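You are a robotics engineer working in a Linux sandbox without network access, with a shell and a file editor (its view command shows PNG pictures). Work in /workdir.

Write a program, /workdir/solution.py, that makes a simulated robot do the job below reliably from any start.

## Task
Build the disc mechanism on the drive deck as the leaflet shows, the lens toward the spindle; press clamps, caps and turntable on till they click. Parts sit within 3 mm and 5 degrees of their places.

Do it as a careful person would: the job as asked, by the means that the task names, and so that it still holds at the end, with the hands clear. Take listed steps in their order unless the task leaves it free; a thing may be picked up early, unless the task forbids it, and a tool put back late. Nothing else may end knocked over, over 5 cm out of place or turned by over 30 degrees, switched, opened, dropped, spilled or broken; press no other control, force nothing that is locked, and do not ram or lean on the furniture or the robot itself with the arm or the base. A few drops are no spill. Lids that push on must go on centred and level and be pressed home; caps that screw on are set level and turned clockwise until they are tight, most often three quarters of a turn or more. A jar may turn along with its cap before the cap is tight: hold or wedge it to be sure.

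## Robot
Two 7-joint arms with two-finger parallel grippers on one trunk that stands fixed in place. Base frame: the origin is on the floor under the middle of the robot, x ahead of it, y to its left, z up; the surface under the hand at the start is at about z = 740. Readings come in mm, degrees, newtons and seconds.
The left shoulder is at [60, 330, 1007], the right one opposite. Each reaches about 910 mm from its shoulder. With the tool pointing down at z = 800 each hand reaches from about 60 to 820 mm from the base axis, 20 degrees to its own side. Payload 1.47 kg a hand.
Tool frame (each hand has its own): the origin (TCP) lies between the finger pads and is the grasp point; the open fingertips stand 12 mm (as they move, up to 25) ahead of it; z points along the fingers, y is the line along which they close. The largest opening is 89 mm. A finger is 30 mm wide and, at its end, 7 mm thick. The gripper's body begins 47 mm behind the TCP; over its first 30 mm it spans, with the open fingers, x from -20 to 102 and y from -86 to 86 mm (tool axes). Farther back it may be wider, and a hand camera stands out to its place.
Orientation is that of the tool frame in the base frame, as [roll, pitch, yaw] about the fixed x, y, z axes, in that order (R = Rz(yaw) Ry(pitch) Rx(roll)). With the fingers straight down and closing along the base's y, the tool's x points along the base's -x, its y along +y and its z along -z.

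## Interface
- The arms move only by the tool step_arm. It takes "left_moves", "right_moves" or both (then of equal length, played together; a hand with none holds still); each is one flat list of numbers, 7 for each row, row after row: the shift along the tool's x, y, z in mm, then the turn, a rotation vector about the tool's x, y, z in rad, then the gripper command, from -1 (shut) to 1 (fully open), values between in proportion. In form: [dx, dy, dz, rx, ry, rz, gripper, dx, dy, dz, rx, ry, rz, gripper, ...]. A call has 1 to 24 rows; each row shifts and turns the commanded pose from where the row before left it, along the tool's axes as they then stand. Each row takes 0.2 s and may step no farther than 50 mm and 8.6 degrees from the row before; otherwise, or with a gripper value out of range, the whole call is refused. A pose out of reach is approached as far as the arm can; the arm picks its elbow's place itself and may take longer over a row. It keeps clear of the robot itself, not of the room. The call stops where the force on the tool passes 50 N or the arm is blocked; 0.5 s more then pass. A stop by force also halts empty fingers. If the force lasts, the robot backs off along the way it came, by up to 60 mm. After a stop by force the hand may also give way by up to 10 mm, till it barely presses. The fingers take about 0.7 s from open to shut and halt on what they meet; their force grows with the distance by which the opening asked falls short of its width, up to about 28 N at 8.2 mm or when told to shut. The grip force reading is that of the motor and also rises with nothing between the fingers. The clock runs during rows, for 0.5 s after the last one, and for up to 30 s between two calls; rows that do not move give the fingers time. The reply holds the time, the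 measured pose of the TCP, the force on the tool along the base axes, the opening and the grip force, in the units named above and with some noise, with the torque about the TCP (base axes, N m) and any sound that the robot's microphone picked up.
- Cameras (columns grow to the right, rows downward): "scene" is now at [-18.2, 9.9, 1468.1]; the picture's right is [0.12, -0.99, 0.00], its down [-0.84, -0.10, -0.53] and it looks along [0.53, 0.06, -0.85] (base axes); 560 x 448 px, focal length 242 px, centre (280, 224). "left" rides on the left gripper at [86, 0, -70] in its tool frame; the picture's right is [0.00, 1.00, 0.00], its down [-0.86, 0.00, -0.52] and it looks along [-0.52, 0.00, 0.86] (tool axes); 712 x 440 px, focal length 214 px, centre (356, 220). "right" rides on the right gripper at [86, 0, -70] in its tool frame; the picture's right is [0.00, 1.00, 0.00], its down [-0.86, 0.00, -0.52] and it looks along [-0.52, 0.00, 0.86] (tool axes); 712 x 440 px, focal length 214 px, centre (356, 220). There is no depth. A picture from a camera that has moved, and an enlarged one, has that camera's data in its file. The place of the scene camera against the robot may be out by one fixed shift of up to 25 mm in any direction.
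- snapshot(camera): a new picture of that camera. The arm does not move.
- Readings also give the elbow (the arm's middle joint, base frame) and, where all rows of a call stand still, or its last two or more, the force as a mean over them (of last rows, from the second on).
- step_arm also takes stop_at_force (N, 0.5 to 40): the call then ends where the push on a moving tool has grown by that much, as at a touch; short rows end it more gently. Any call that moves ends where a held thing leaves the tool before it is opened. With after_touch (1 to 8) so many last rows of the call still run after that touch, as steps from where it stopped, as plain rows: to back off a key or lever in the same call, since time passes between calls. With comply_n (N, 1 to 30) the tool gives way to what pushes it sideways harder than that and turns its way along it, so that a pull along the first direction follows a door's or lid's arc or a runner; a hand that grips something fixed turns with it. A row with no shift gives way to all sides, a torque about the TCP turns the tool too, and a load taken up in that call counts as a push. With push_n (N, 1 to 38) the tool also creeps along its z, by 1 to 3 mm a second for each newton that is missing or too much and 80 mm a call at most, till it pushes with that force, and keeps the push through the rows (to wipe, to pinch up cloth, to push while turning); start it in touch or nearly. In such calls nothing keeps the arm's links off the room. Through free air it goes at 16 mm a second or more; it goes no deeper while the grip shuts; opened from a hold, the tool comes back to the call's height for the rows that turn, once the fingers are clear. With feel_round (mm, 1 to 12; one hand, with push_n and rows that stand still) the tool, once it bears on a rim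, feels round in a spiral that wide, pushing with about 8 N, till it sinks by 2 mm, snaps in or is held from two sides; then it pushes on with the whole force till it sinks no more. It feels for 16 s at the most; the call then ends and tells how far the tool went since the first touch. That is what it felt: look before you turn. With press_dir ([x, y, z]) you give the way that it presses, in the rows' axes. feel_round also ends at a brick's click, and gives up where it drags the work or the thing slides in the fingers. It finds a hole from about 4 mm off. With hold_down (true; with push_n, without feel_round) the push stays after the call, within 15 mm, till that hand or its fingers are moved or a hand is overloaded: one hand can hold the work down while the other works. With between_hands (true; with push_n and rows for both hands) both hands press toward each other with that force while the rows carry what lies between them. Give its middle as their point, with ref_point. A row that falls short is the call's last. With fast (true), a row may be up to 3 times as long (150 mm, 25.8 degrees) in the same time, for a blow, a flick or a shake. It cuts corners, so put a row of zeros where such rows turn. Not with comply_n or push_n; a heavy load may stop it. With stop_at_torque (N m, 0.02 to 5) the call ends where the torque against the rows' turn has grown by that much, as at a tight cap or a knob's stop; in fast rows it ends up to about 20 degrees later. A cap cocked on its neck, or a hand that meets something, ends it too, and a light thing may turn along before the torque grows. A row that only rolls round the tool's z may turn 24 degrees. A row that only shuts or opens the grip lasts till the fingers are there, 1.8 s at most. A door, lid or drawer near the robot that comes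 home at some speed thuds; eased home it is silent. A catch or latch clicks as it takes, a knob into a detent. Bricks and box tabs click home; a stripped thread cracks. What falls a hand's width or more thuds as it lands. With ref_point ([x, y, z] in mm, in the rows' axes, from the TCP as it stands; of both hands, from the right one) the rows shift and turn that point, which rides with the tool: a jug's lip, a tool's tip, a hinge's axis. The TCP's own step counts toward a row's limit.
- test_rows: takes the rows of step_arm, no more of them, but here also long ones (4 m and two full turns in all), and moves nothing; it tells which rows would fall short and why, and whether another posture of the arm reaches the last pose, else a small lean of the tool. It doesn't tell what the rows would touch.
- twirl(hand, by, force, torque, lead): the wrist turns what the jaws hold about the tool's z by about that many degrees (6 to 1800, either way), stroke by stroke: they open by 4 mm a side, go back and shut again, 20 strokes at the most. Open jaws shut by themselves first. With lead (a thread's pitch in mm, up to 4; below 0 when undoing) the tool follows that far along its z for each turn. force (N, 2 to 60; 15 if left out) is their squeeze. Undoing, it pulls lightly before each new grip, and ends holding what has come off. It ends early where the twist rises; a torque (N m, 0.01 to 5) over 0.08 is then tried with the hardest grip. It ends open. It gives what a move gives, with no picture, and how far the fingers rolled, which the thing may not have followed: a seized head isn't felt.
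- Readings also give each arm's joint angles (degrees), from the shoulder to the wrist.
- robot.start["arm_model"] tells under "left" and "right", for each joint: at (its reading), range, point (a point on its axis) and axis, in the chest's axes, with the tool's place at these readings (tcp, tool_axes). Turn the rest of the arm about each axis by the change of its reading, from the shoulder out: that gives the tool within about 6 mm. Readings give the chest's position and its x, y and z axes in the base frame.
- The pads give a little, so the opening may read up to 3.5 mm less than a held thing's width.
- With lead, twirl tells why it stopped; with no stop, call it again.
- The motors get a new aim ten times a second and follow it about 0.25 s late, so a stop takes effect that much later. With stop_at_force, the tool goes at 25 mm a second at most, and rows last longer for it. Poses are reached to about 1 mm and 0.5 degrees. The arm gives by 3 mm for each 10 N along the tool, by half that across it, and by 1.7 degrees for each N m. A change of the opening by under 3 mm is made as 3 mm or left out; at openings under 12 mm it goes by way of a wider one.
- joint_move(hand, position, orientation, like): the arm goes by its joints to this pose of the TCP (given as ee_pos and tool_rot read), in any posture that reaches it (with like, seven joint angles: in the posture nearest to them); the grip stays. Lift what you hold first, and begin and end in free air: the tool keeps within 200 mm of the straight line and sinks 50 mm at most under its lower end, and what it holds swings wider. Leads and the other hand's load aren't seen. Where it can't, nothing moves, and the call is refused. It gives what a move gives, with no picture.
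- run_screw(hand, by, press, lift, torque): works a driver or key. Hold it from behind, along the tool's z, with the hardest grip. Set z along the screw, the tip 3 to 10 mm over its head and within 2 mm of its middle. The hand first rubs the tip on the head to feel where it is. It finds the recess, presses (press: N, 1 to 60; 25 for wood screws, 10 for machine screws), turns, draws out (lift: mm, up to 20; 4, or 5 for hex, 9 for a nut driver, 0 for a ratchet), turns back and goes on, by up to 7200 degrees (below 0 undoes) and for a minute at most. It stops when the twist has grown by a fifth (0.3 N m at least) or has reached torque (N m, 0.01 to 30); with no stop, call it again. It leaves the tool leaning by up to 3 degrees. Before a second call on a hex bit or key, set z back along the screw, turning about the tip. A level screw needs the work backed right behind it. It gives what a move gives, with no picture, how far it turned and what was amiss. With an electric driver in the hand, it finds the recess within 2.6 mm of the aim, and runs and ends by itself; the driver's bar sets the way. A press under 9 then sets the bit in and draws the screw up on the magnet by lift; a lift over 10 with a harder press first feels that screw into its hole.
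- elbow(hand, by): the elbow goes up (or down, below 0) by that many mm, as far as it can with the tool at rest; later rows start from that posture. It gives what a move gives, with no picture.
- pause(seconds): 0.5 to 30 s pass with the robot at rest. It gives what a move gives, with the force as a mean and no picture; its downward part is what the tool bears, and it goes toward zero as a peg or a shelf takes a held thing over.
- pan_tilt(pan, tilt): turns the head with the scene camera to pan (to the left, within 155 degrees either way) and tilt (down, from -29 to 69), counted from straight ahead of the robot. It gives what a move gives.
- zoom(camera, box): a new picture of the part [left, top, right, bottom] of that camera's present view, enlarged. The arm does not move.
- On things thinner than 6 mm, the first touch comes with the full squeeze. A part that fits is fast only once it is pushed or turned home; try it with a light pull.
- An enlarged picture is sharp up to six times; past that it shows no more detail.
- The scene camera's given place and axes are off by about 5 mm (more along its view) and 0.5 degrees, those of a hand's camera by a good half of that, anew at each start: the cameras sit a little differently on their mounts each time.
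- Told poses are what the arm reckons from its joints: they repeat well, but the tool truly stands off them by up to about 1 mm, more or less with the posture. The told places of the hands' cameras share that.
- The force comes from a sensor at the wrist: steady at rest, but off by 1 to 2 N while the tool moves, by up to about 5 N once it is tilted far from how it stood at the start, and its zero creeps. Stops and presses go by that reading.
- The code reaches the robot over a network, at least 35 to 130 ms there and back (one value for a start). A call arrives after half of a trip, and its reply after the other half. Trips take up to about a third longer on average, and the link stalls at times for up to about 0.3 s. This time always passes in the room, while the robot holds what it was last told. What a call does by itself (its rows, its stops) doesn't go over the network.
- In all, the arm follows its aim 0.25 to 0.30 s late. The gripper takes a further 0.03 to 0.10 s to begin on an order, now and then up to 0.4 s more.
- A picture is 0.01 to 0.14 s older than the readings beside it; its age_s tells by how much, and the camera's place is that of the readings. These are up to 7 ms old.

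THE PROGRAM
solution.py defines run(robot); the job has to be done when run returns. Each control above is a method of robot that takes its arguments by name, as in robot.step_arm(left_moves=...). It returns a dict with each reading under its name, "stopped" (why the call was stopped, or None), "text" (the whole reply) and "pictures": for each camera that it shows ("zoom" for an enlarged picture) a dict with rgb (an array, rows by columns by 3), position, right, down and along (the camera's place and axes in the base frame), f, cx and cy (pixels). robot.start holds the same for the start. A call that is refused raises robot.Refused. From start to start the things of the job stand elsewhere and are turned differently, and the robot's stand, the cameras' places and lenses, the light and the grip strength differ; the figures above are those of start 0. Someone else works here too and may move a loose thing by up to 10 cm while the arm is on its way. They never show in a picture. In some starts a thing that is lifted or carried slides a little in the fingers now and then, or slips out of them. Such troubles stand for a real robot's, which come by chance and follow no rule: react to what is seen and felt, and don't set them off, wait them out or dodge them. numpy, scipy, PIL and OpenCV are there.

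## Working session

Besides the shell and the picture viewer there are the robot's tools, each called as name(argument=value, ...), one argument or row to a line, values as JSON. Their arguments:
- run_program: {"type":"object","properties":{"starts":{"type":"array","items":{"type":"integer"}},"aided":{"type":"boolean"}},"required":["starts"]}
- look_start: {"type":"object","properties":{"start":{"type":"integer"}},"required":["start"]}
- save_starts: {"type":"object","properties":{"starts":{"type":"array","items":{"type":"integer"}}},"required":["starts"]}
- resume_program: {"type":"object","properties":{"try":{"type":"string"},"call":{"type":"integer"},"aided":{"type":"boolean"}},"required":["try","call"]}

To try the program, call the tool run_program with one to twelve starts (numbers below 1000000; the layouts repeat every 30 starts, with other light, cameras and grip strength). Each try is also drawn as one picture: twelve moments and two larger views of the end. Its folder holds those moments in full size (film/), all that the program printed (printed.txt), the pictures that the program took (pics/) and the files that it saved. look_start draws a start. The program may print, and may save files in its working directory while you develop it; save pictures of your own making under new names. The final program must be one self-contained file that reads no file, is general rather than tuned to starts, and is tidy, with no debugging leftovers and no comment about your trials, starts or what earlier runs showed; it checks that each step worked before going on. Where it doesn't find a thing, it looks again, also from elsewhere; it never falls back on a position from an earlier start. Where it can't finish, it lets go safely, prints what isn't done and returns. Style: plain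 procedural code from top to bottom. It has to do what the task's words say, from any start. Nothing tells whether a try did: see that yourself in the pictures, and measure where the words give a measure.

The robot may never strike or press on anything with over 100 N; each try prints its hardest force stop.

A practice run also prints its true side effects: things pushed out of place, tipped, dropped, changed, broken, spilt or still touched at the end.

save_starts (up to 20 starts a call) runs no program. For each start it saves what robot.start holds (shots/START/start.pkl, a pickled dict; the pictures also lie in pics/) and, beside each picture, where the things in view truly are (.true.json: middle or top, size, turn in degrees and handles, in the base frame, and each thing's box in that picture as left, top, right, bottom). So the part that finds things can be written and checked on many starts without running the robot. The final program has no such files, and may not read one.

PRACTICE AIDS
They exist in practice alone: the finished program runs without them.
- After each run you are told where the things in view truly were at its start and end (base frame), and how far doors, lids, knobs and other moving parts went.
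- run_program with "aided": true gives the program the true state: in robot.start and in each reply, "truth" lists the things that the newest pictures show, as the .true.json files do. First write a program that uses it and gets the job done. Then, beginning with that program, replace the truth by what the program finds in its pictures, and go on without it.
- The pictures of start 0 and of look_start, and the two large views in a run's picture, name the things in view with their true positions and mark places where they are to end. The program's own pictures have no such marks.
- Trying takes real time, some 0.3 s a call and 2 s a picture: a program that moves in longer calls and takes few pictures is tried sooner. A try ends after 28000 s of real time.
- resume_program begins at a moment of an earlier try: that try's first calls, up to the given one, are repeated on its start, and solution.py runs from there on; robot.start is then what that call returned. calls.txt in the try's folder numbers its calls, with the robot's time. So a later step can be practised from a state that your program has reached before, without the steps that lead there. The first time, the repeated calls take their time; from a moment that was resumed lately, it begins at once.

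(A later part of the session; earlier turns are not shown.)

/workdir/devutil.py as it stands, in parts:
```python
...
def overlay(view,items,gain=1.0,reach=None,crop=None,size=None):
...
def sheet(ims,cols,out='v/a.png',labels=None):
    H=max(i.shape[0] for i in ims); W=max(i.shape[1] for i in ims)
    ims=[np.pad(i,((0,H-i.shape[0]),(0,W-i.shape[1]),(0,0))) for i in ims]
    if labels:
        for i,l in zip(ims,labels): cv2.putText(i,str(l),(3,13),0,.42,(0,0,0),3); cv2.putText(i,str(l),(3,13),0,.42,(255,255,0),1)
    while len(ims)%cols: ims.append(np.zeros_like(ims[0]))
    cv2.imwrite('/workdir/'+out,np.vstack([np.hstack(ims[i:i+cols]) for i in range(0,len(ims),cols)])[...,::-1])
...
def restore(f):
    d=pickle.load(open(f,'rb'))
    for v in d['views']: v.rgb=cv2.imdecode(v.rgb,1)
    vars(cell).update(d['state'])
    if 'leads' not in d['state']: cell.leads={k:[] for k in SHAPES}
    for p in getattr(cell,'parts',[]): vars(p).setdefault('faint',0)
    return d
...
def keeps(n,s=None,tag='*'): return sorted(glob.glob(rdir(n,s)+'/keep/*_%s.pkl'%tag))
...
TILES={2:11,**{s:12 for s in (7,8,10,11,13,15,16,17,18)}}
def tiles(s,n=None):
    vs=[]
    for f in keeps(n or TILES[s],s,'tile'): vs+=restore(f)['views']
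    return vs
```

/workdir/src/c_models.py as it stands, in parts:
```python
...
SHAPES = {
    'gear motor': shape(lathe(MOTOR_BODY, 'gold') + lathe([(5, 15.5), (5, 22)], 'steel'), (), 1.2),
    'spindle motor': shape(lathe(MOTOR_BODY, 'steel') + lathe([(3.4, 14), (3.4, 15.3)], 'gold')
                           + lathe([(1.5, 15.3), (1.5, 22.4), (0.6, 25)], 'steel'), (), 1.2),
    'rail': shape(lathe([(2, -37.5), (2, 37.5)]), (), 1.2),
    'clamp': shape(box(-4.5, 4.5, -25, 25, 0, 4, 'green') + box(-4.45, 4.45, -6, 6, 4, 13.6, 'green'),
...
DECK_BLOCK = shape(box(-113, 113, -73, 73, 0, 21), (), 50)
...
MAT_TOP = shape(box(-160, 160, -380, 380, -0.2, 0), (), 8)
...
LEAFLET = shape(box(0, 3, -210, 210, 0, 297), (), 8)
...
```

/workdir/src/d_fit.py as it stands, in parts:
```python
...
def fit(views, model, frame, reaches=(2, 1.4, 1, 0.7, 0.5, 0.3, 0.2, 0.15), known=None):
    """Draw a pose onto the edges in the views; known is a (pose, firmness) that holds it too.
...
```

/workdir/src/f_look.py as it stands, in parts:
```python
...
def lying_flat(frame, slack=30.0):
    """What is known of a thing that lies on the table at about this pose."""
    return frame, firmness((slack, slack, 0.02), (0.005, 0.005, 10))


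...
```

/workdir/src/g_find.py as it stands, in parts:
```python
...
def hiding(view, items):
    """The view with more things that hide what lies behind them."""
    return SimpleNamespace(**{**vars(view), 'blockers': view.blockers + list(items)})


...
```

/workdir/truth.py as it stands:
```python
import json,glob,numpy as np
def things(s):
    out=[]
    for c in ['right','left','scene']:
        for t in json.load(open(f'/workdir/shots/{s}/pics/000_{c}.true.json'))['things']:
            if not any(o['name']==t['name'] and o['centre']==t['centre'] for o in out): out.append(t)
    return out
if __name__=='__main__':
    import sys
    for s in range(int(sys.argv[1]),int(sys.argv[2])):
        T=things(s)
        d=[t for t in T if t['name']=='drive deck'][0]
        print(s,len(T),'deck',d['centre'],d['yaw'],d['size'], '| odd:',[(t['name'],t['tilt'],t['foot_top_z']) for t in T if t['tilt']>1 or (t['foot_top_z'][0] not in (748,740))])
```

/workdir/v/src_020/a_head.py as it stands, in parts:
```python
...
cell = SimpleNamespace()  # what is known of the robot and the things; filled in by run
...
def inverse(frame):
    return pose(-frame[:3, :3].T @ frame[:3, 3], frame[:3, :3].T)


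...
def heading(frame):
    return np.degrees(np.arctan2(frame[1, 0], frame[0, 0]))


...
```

```bash
cd /workdir && export OMP_NUM_THREADS=1 OPENBLAS_NUM_THREADS=1 && python3 - <<'EOF'
s=open('/workdir/devutil.py').read()
s=s.replace("    for f in keeps(n or TILES[s],s,'tile'): vs+=restore(f)['views']","""    for f in keeps(n or TILES[s],s):
        if f.endswith('step.pkl'): break
        if f.endswith('tile.pkl'): vs+=restore(f)['views']""")
s+='''
def surveyed(n,s):
    vs=[hiding(v,[(DECK_BLOCK,cell.deck)]) for v in tiles(s,n)]
    cell.mat=fit(vs,MAT_TOP,cell.mat,(6,4,3,2,1.5,1,.7),lying_flat(cell.mat))[0]
    cell.leaflet,q=fit(vs,LEAFLET,cell.leaflet,(6,4,3,2,1.5,1),lying_flat(cell.leaflet,5))
    cell.leads={k:[] for k in SHAPES}; cell.blanks={k:[] for k in SHAPES}
    return vs
'''
open('/workdir/devutil.py','w').write(s)
EOF
python3 - <<'EOF'
from devutil import *
ims=[];L=[]
for n,s in ((20,14),(19,3),(20,15),(19,4),(20,17),(19,11)):
    vs=surveyed(n,s); T=(cell.mat,cell.leaflet,cell.deck)
    V=restore(keeps(n,s,'overview')[0])['views']; v=V[-1]
    ims.append(overlay(v,[(LEAFLET,T[1]),(MAT_TOP,T[0])])); L.append((s,(inverse(T[0])@T[1])[:2,3].round().tolist(),round(heading(inverse(T[0])@T[1]))))
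sheet(ims,2,labels=L)
EOF
```

```text
(no output)
```

View /workdir/v/a.png

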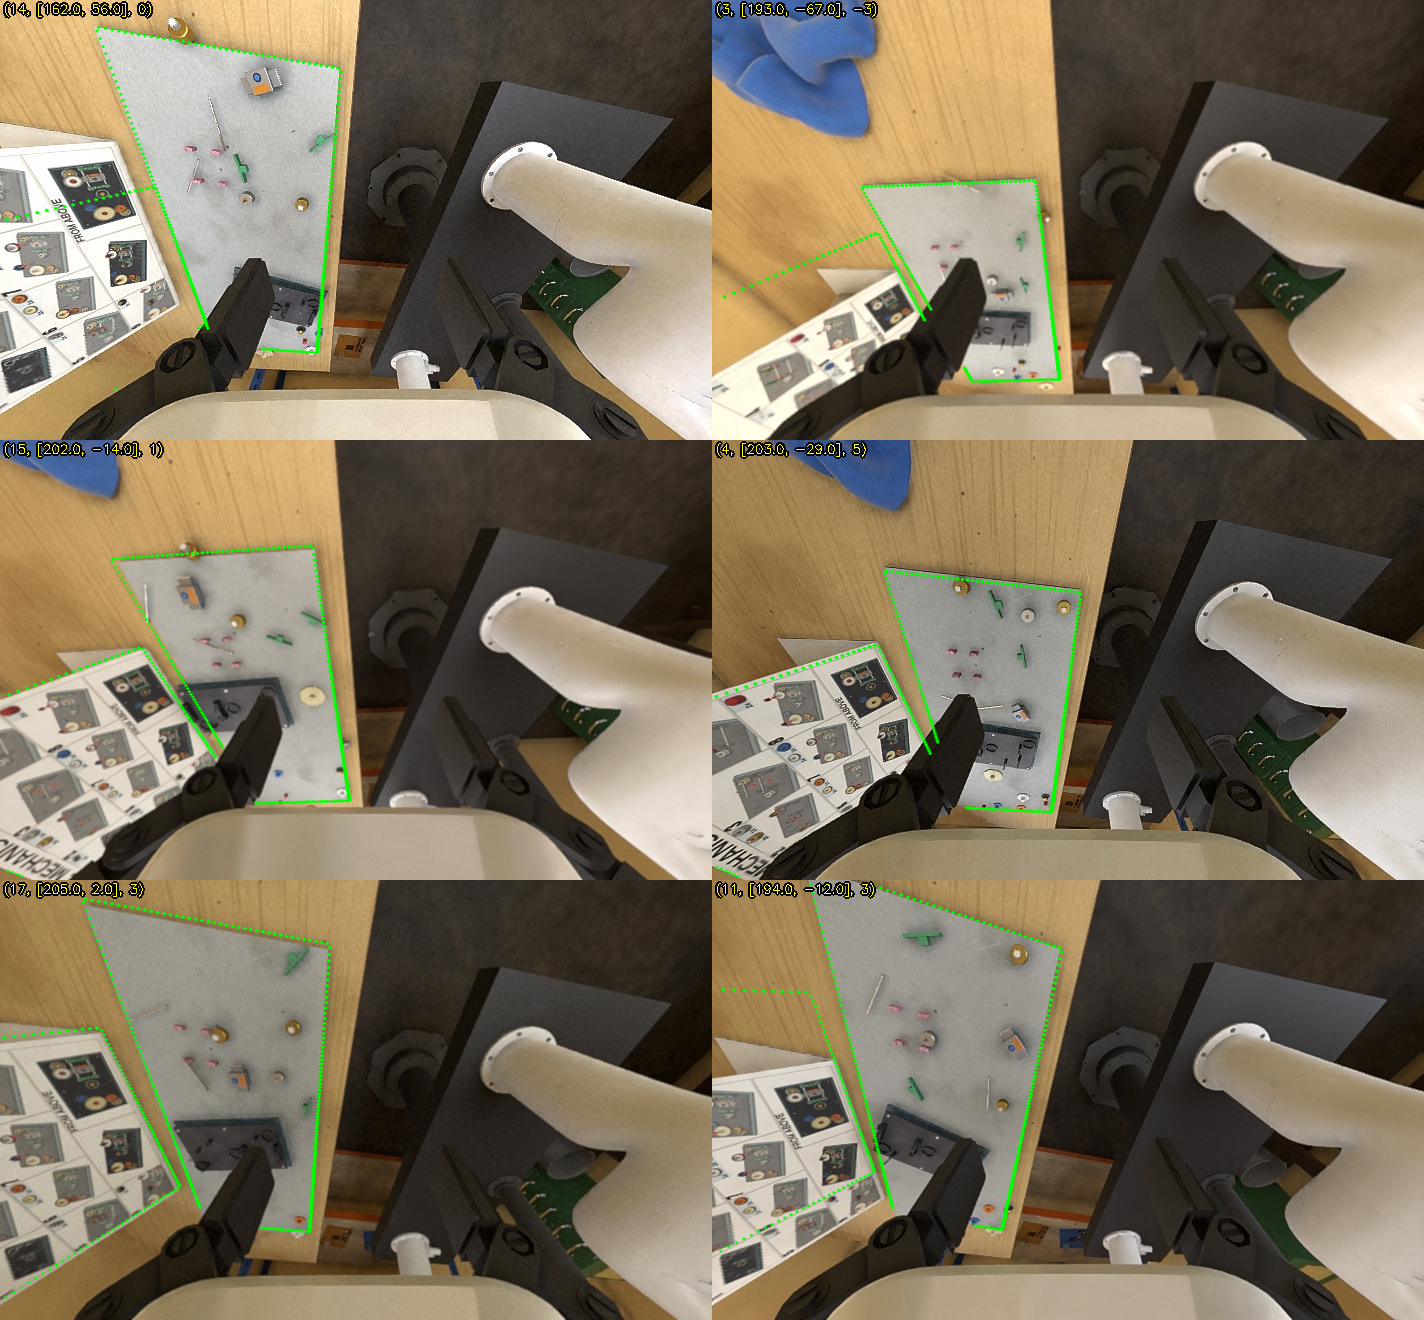

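```bash
cd /workdir && ls && wc -l src/*.py
```

```text
build.py
crop.py
devutil.py
exstat.py
inhand.py
lint.py
mont.py
o1.txt
o2.txt
pics
plotlay.py
resume.py
runs
shots
solution.py
src
start0
step.py
sub.py
summ.py
t10.py
t11.py
t12.py
t13.py
t14.py
t15.py
t16.py
t17.py
t18.py
t19.py
t2.py
t20.py
t21.py
t22.py
t3.py
t4.py
t5.py
t6.py
t7.py
t8.py
t9.py
t_bundle.py
t_ortho.py
truth.py
v
x1.py
x2.py
x_feel.py
x_rail.py
x_resume.py
   80 src/a_head.py
  104 src/b_shape.py
  131 src/c_models.py
  154 src/d_fit.py
   38 src/devtail.py
  297 src/e_move.py
   50 src/explib.py
  240 src/f_look.py
  284 src/g_find.py
  210 src/h_plan.py
  315 src/i_handle.py
   72 src/z_run.py
 1975 total
```

```bash
cd /workdir && cat src/a_head.py src/b_shape.py src/c_models.py
```

```text
"""Build the disc mechanism on the drive deck, in the order of the leaflet.

Every thing is known by a model of boxes and cones, whose edges are fitted to the pictures of the
hand cameras. Each part is found, taken, looked at in the fingers, set in by feel and checked.
Lengths are in mm and angles in degrees; a pose is a 4 x 4 matrix, in the base frame unless told.
"""
from functools import lru_cache
from itertools import product
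from types import SimpleNamespace

import cv2
import numpy as np
from scipy import ndimage
from scipy.optimize import least_squares
from scipy.spatial.transform import Rotation

X, Y, Z = np.eye(3)
TABLE_Z, MAT_Z = 740.0, 748.0

cell = SimpleNamespace()  # what is known of the robot and the things; filled in by run


# ---------------------------------------------------------------- poses

def unit(v):
    return v / np.maximum(np.linalg.norm(v, axis=-1, keepdims=True), 1e-9)


def pose(position=(0, 0, 0), axes=np.eye(3)):
    result = np.eye(4)
    result[:3, :3], result[:3, 3] = axes, position
    return result


def shift(x=0.0, y=0.0, z=0.0):
    return pose((x, y, z))


def turn(axis, degrees):
    return pose(axes=Rotation.from_rotvec(unit(np.asarray(axis, float)) * np.radians(degrees)).as_matrix())


def inverse(frame):
    return pose(-frame[:3, :3].T @ frame[:3, 3], frame[:3, :3].T)


def place(frame, points):
    return np.asarray(points, float) @ frame[:3, :3].T + frame[:3, 3]


def angle(a, b):
    return np.degrees(np.arccos(np.clip(unit(a) @ unit(b), -1, 1)))


def heading(frame):
    return np.degrees(np.arctan2(frame[1, 0], frame[0, 0]))


def rotation_vector(axes):
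    return cv2.Rodrigues(np.ascontiguousarray(axes))[0].ravel()


def nudged(frame, step):
    """The pose shifted by step[:3] and turned about its own origin by step[3:] (rad)."""
    return pose(frame[:3, 3] + step[:3], cv2.Rodrigues(np.array(step[3:], float))[0] @ frame[:3, :3])


def offset(frame, reference):
    """The step that takes the reference to the pose."""
    return np.r_[frame[:3, 3] - reference[:3, 3], rotation_vector(frame[:3, :3] @ reference[:3, :3].T)]


def aligning(a, b):
    """The smallest turn that takes direction a to direction b."""
    axis = np.cross(a, b)
    if np.linalg.norm(axis) < 1e-9:
        axis = np.cross(a, X if abs(a[0]) < 0.9 else Y)
    return turn(axis, angle(a, b))


# ---------------------------------------------------------------- shapes

PAINTS = {  # ranges of log(red / green), log(green / blue) and log brightness, all against the mat's grey
    'black': ((-0.3, 0.12), (-0.35, 0.15), (-4, -0.6)), 'white': ((-0.03, 0.04), (-0.05, 0.05), (0.08, 1)),
    'blue': ((-0.8, -0.2), (-0.8, -0.25), (-1, 1)), 'green': ((-0.9, -0.25), (0.12, 0.55), (-1.3, 1)),
    'red': ((0.55, 1.6), (-0.06, 0.2), (-0.9, 1)), 'orange': ((0.32, 0.7), (0.26, 1.3), (-0.7, 1)),
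    'gold': ((0.08, 0.34), (0.45, 1.5), (-0.9, 1)), 'cream': ((0.02, 0.1), (0.11, 0.25), (-0.1, 1)),
    'steel': ((-0.05, 0.1), (-0.07, 0.14), (-0.7, 1))}


def box(x0, x1, y0, y1, z0, z1, paint=None):
    return [SimpleNamespace(round=False, low=np.minimum([x0, y0, z0], [x1, y1, z1]).astype(float),
                            high=np.maximum([x0, y0, z0], [x1, y1, z1]).astype(float), paint=paint)]


def lathe(profile, paint=None, at=(0, 0)):
    """Cones about an upright axis, from a rising list of (radius, height)."""
    return [SimpleNamespace(round=True, at=np.array(at, float), r0=r0, z0=z0, r1=r1, z1=z1, paint=paint,
                            low=np.r_[np.subtract(at, max(r0, r1)), z0], high=np.r_[np.add(at, max(r0, r1)), z1])
            for (r0, z0), (r1, z1) in zip(profile, profile[1:]) if z1 > z0]


def circle(centre, radius, spacing):
    """Points and tangents round a level circle."""
    count = max(8, int(2 * np.pi * radius / spacing))
    a = (np.arange(count) + 0.5) * 2 * np.pi / count
    ring = np.c_[np.cos(a), np.sin(a), np.zeros(count)]
    return np.c_[centre + radius * ring, np.cross(Z, ring)]


def line(a, b, spacing):
    """Points and tangents along a straight edge."""
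    count = int(round(np.linalg.norm(b - a) / spacing))
    along = (np.arange(count)[:, None] + 0.5) / max(count, 1)
    return np.c_[a + along * (b - a), np.tile(unit(b - a), (count, 1))]


def edge_list(solids, marks, spacing):
    """The solids' sharp edges, and the level circles (x, y, z, radius) marked on them."""
    edges, circles = [], set(marks)
    for s in solids:
        if s.round:
            circles |= {(*s.at, s.z0, s.r0), (*s.at, s.z1, s.r1)}
            continue
        for axis in range(3):
            for corner in ((0, 0), (0, 1), (1, 0), (1, 1)):
                a = np.where(np.insert(corner, axis, 0), s.high, s.low)
                b = np.where(np.insert(corner, axis, 1), s.high, s.low)
                edges.append(line(a, b, spacing))
    return edges + [circle(np.array(c[:3]), c[3], spacing) for c in sorted(circles)]


def shape(solids, marks=(), spacing=1.5):
    """A model: its solids, and points on its edges."""
    boxes, cones = [s for s in solids if not s.round], [s for s in solids if s.round]
    edges = np.vstack(edge_list(solids, marks, spacing))
    low, high = edges[:, :3].min(0), edges[:, :3].max(0)
    hoops = [circle(np.array([*s.at, z]), s.r0, 3) for s in cones for z in np.arange(s.z0 + 3, s.z1 - 1, 3)]
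    return SimpleNamespace(
        solids=solids, marks=marks, spacing=spacing, edges=edges, points=np.vstack([edges, *hoops])[:, :3],
        low=low, high=high, middle=(low + high) / 2, radius=np.linalg.norm(edges[:, :3] - (low + high) / 2, axis=1).max(),
        bounds=np.array([[s.low, s.high] for s in boxes + cones]),
        boxes=np.array([[s.low, s.high] for s in boxes]).reshape(-1, 2, 3),
        cones=np.array([[*s.at, s.r0, s.z0, s.r1, s.z1] for s in cones]).reshape(-1, 6),
        paints=np.array([list(PAINTS).index(s.paint) if s.paint else -1 for s in boxes + cones]))


def cast(model, eye, rays, inset=0.06):
    """How far along each ray from the eye each solid is met, in ray lengths; inf for a miss."""
    rays = np.where(np.abs(rays) < 1e-9, 1e-9, rays)[:, None, :]
    a = (model.boxes[:, 0] + inset - eye) / rays
    b = (model.boxes[:, 1] - inset - eye) / rays
    enter, leave = np.minimum(a, b).max(2), np.maximum(a, b).min(2)
    cones = model.cones
    to_axis, flat = cones[:, :2] - eye[:2], rays[:, 0, :2]
    square = (flat ** 2).sum(1)[:, None]
    nearest = flat @ to_axis.T / square
    radius = np.minimum(cones[:, 2], cones[:, 4]) - inset
    spread = nearest ** 2 - ((to_axis ** 2).sum(1) - radius ** 2) / square
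    half = np.where(spread > 0, np.sqrt(np.abs(spread)), -1e6)
    a = (cones[:, 3] + inset - eye[2]) / rays[..., 2]
    b = (cones[:, 5] - inset - eye[2]) / rays[..., 2]
    enter = np.hstack([enter, np.maximum(nearest - half, np.minimum(a, b))])
    leave = np.hstack([leave, np.minimum(nearest + half, np.maximum(a, b))])
    return np.where((enter < leave) & (leave > 0), enter, np.inf)


def outline(model, eye):
    """Points and tangents on the sides of the model's cones where the eye sees them end."""
    found = [np.zeros((0, 6))]
    for x, y, r0, z0, r1, z1 in model.cones:
        cosine = (r0 + (r1 - r0) / (z1 - z0) * (eye[2] - z0)) / max(np.hypot(eye[0] - x, eye[1] - y), 1e-6)
        if abs(cosine) < 1 and z1 - z0 > model.spacing:
            for a in np.arctan2(eye[1] - y, eye[0] - x) + np.arccos(cosine) * np.array([-1, 1]):
                found.append(line(np.array([x + r0 * np.cos(a), y + r0 * np.sin(a), z0]),
                                  np.array([x + r1 * np.cos(a), y + r1 * np.sin(a), z1]), model.spacing))
    return np.vstack(found)


def visible_edges(model, eye):
    edges = np.vstack([model.edges, outline(model, eye)])
    return edges[cast(model, eye, edges[:, :3] - eye).min(1) > 1]


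# ---------------------------------------------------------------- the things of the job

PINS = {'cream gear': (-72.0, 6.8, 58), 'orange gear': (-68.5, -37.7, 52),
        'white gear': (62.0, 38.0, 58), 'blue gear': (-38.0, 30.8, 52)}
SPINDLE_RING, MOTOR_RINGS = (2.0, -10.0), ((-88.0, -45.0), (86.8, 38.0))
SADDLES_X, RAILS_Y = (30.0, 98.0), (10.0, -30.0)
RAIL_WIDTH, RAIL_LENGTH = 4, 75
RAIL_ENDS = np.outer((-37, 37), Z)  # where its bright side ends


def deck_shape():
    solids = box(-111.7, 111.7, -71.7, 71.7, 0, 8) + box(-105.6, 105.6, -65.7, 65.7, 17.5, 19.9)
    marks = []
    for at in ((98, -58), (0, -58), (0, 58), (-98, 58)):
        solids += lathe([(2.7, 20), (2.7, 20.7)], at=at)
    for x, y, top in PINS.values():
        solids += lathe([(4, 20), (4, 35.1), (2, 35.1), (2, top - 3.8), (0.8, top)], at=(x, y))
    for at in (SPINDLE_RING, *MOTOR_RINGS):
        solids += lathe([(14.8, 20), (14.8, 25.9)], at=at)
        marks.append((*at, 25.9, 13.5))
    for x, outward in zip(SADDLES_X, (-1, 1)):
        solids += box(x - 3.9, x + 3.9, -35.9, 15.9, 20, 29.7) + box(x - 3.9, x + 3.9, -22.9, 2.9, 29.7, 34)
        for y in (0, -20):
            solids += lathe([(1.8, 34), (1.8, 39.4), (0.7, 42)], at=(x, y))
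        for y in RAILS_Y:
            solids += box(x - 4, x + 4, y + 3.6, y + 5.5, 29.7, 33.9) + box(x - 4, x + 4, y - 3.6, y - 5.5, 29.7, 33.9)
            solids += box(x + 5.2 * outward, x + 7 * outward, y - 5.6, y + 5.6, 29.7, 33.9)
    return shape(solids, marks, 2.0)


def sides(x, y, z, width):
    """The ends of a level rectangle's sides, each with the width of the line that it makes in a picture."""
    corners = [(x, y, z), (-x, y, z), (-x, -y, z), (x, -y, z)]
    return [(corners[index - 1], corner, width) for index, corner in enumerate(corners)]


def gear_shape(radius, paint):
    solids = lathe([(radius - 0.8, 0), (radius - 0.8, 4), (6.45, 4), (6.45, 14.8)], paint)
    return shape(solids, [(0, 0, 14.8, 2.15), (0, 0, 4, radius + 0.7), (0, 0, 4.85, radius - 3.45)], 1.2)


MOTOR_BODY = [(11, 0), (12, 0.9), (12, 12.9), (11, 14)]
SHAPES = {
    'gear motor': shape(lathe(MOTOR_BODY, 'gold') + lathe([(5, 15.5), (5, 22)], 'steel'), (), 1.2),
    'spindle motor': shape(lathe(MOTOR_BODY, 'steel') + lathe([(3.4, 14), (3.4, 15.3)], 'gold')
                           + lathe([(1.5, 15.3), (1.5, 22.4), (0.6, 25)], 'steel'), (), 1.2),
    'rail': shape(lathe([(2, -37.5), (2, 37.5)]), (), 1.2),
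    'clamp': shape(box(-4.5, 4.5, -25, 25, 0, 4, 'green') + box(-4.45, 4.45, -6, 6, 4, 13.6, 'green'),
                   [(0, y, z, 2.3) for y in (-10, 10) for z in (0, 4)], 1.2),
    'pickup': shape(box(-13.6, 13.6, -14.9, 14.9, 0, 18, 'steel') + box(-10, 10, -25.8, 25.8, 8.2, 11.9, 'steel')
                    + box(4, 13, -11, 11, 18, 18.7, 'orange')
                    + lathe([(5.45, 18), (5.45, 18.5)], 'black', (-5, 0))
                    + lathe([(3.4, 18.5), (3.4, 19.3)], 'blue', (-5, 0)), (), 1.5),
    'cream gear': gear_shape(28, 'cream'),
    'orange gear': gear_shape(16, 'orange'),
    'white gear': gear_shape(20, 'white'),
    'blue gear': gear_shape(13, 'blue'),
    'cap': shape(lathe([(6.5, 0), (6.5, 10.8), (5.5, 11.95)], 'red'), [(0, 0, 8.2, 6.5), (0, 0, 0, 2.2)], 0.9),
    'turntable': shape(lathe([(14, 0), (14, 2.35), (7, 2.35), (7, 10.2)], 'black')
                       + lathe([(7.2, 10.2), (7.2, 11.8), (5.5, 13.85)], 'gold'), (), 1.2),
}
MARK = {'gear motor': 'gold', 'clamp': 'green', 'pickup': 'orange', 'cream gear': 'cream', 'orange gear': 'orange',
        'blue gear': 'blue', 'cap': 'red', 'turntable': 'black'}
LEAST_SCORE = {'cap': 3, 'clamp': 3.5, 'blue gear': 5, 'cream gear': 4.5, 'turntable': 5, 'orange gear': 5.5,
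               'gear motor': 4.5, 'pickup': 4.5, 'white gear': 4.5, 'spindle motor': 3.3, 'rail': 2.8}  # plainest first
UPRIGHT, UPSIDE_DOWN, ALL_ROUND = (np.eye(4), [0]), (turn(X, 180), [0]), range(0, 360, 15)
LIES = {kind: [UPRIGHT] for kind in SHAPES} | {  # attitudes, each with the yaws that differ
    'rail': [(turn(Y, 90), range(0, 180, 3))], 'clamp': [(turn(Y, 90), range(0, 360, 8))],
    'pickup': [(np.eye(4), range(0, 360, 8))], 'cap': [UPRIGHT, UPSIDE_DOWN]}
RARELY_LIES = {
    'gear motor': [(turn(Y, 90), ALL_ROUND), (turn(Y, 128), ALL_ROUND), UPSIDE_DOWN],
    'spindle motor': [(turn(Y, 90), ALL_ROUND), (turn(Y, 134), ALL_ROUND)],
    'rail': [(turn(Y, 90 - slope), range(0, 360, 3)) for slope in (7, 12)],
    'clamp': [(turn(Y, degrees), range(0, 180, 8)) for degrees in (0, 180)],
    'pickup': [(turn(Y, degrees), range(0, 360, 10)) for degrees in (90, 180, 270)],
    'cream gear': [UPSIDE_DOWN, (turn(Y, 154), ALL_ROUND)], 'white gear': [UPSIDE_DOWN, (turn(Y, 143), ALL_ROUND)],
    'orange gear': [UPSIDE_DOWN, (turn(Y, 134), ALL_ROUND)], 'blue gear': [UPSIDE_DOWN, (turn(Y, 124), ALL_ROUND)],
    'cap': [(turn(Y, 90), ALL_ROUND)], 'turntable': [UPSIDE_DOWN, (turn(Y, 123), ALL_ROUND)]}
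HOLDS = {  # upright grips, the best first: the width, the fingertips' height over the part's origin, and the yaws
    'gear motor': [(24, 7.5, ALL_ROUND), (24, 10, ALL_ROUND)], 'spindle motor': [(24, 7.5, ALL_ROUND), (24, 10, ALL_ROUND)],
    'rail': [(RAIL_WIDTH, -5, (0, 180)), (RAIL_LENGTH, -1.7, (90, 270)), (RAIL_WIDTH, -1.5, (0, 180))],
    'clamp': [(9, 5.5, (90, 270)), (9, 9.5, (90, 270))],
    'pickup': [(30, 13, (0, 180)), (28, 9.5, (90, 270))], 'cap': [(13, 2.5, ALL_ROUND), (13, 8.6, ALL_ROUND)],
    'turntable': [(14, 4, ALL_ROUND), (14, 8.8, ALL_ROUND)]} | {gear: [(13, 6, ALL_ROUND), (13, 9.5, ALL_ROUND)] for gear in PINS}
STEPS = (  # the leaflet's order: the kind, its seat on the deck, and how far over its seat it first meets the deck
    [('gear motor', shift(*ring, 20), 6) for ring in MOTOR_RINGS] + [('spindle motor', shift(*SPINDLE_RING, 20), 6)]
    + [('rail', shift(64, y, 32.3) @ turn(Y, 90), 4) for y in RAILS_Y]
    + [('clamp', shift(x, -10, 34), 8) for x in SADDLES_X] + [('pickup', shift(64, -10, 26), 8)]
    + [(gear, shift(x, y, 35.4), top - 35.4) for gear, (x, y, top) in PINS.items()]
    + [('cap', shift(*PINS[gear][:2], 51), 7) for gear in ('cream gear', 'white gear')]
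    + [('turntable', shift(*SPINDLE_RING, 36), 9)])
CLICKS = ('clamp', 'cap', 'turntable')
DECK = deck_shape()
DECK_TOP = shape(box(-105.6, 105.6, -65.7, 65.7, 0, 20), (), 50)  # counts as ground, which fingertips may touch
DECK_BODY = shape(box(-112, 112, -72, 72, 0, 8) + box(-106, 106, -66, 66, 8, 17) + DECK.solids[2:], (), 50)
DECK_BLOCK = shape(box(-113, 113, -73, 73, 0, 21), (), 50)
DECK_LEVELS = (20, 26, 32, 39, 45, 51, 58)  # heights at which a stray part may lie on the deck
MAT = shape(box(-160, 160, -380, 380, -40, 0), (), 8)
MAT_TOP = shape(box(-160, 160, -380, 380, -0.2, 0), (), 8)
MAT_BLOCK = shape(box(-161, 161, -381, 381, -40, 0), (), 50)
MAT_BORDERS = sides(160, 380, 0, 5) + sides(160, 380, -8, 5) + [((-203, -700, -8), (-203, 700, -8), 12)]  # and the table's
DECK_BORDERS = sides(105.6, 65.7, 19, 4) + sides(111, 71, 4, 3)
STANDS = shape([s for x in (30.5, 71.5) for y in (-182, -238) for s in box(x - 7, x + 7, y - 3, y + 3, 0, 13)])
LEAFLET = shape(box(0, 3, -210, 210, 0, 297), (), 8)
LEAFLET_LEAN = 30
SURROUNDINGS = shape(  # in the mat's frame: the rack on the left, the wall, and the cloth and bench on the right
    box(-830, 90, 620, 1000, 578, 624) + box(-830, 90, 620, 1000, -748, 330) + box(40, 90, 620, 670, 330, 1050)
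    + box(-830, -780, 620, 670, 330, 1050) + box(520, 700, -1000, 1000, -748, 1050)
    + box(70, 300, -680, -475, -8, 45) + box(25, 70, -680, -540, -8, 45) + box(-200, 500, -1300, -680, -8, 230), (), 40)


def tip_ahead(gap):
    """How far the fingertips stand ahead of the TCP at this opening."""
    return 24.75 - 53 + np.sqrt(53 ** 2 - ((gap - 19) / 2) ** 2)


def finger_solids(gap):
    tip, solids = tip_ahead(gap), []
    for side in (-1, 1):
        inner = side * gap / 2
        solids += box(-15, 15, inner, inner + side * 7, tip - 40, tip)
        solids += box(-8, 8, inner + side * 7, inner + side * 12.5, tip - 40, tip - 7)
        solids += box(-14, 14, inner + side * 3, inner + side * 24, -50, tip - 36)
        solids += box(-7, 7, inner + side * 24, side * (0.35 * gap + 55), -75, tip - 52)
    return solids


HAND_BODY = (box(-27, 27, -53, 53, -100, -46) + box(-38, 38, -56, 53, -250, -100) + box(-58, -27, -17, 17, -123, -79))
HAND_CAMERA = box(74, 100, -16, 16, -100, -63) + box(100, 111, -16, 16, -95, -72) + box(30, 80, -7, 7, -128, -88)
```

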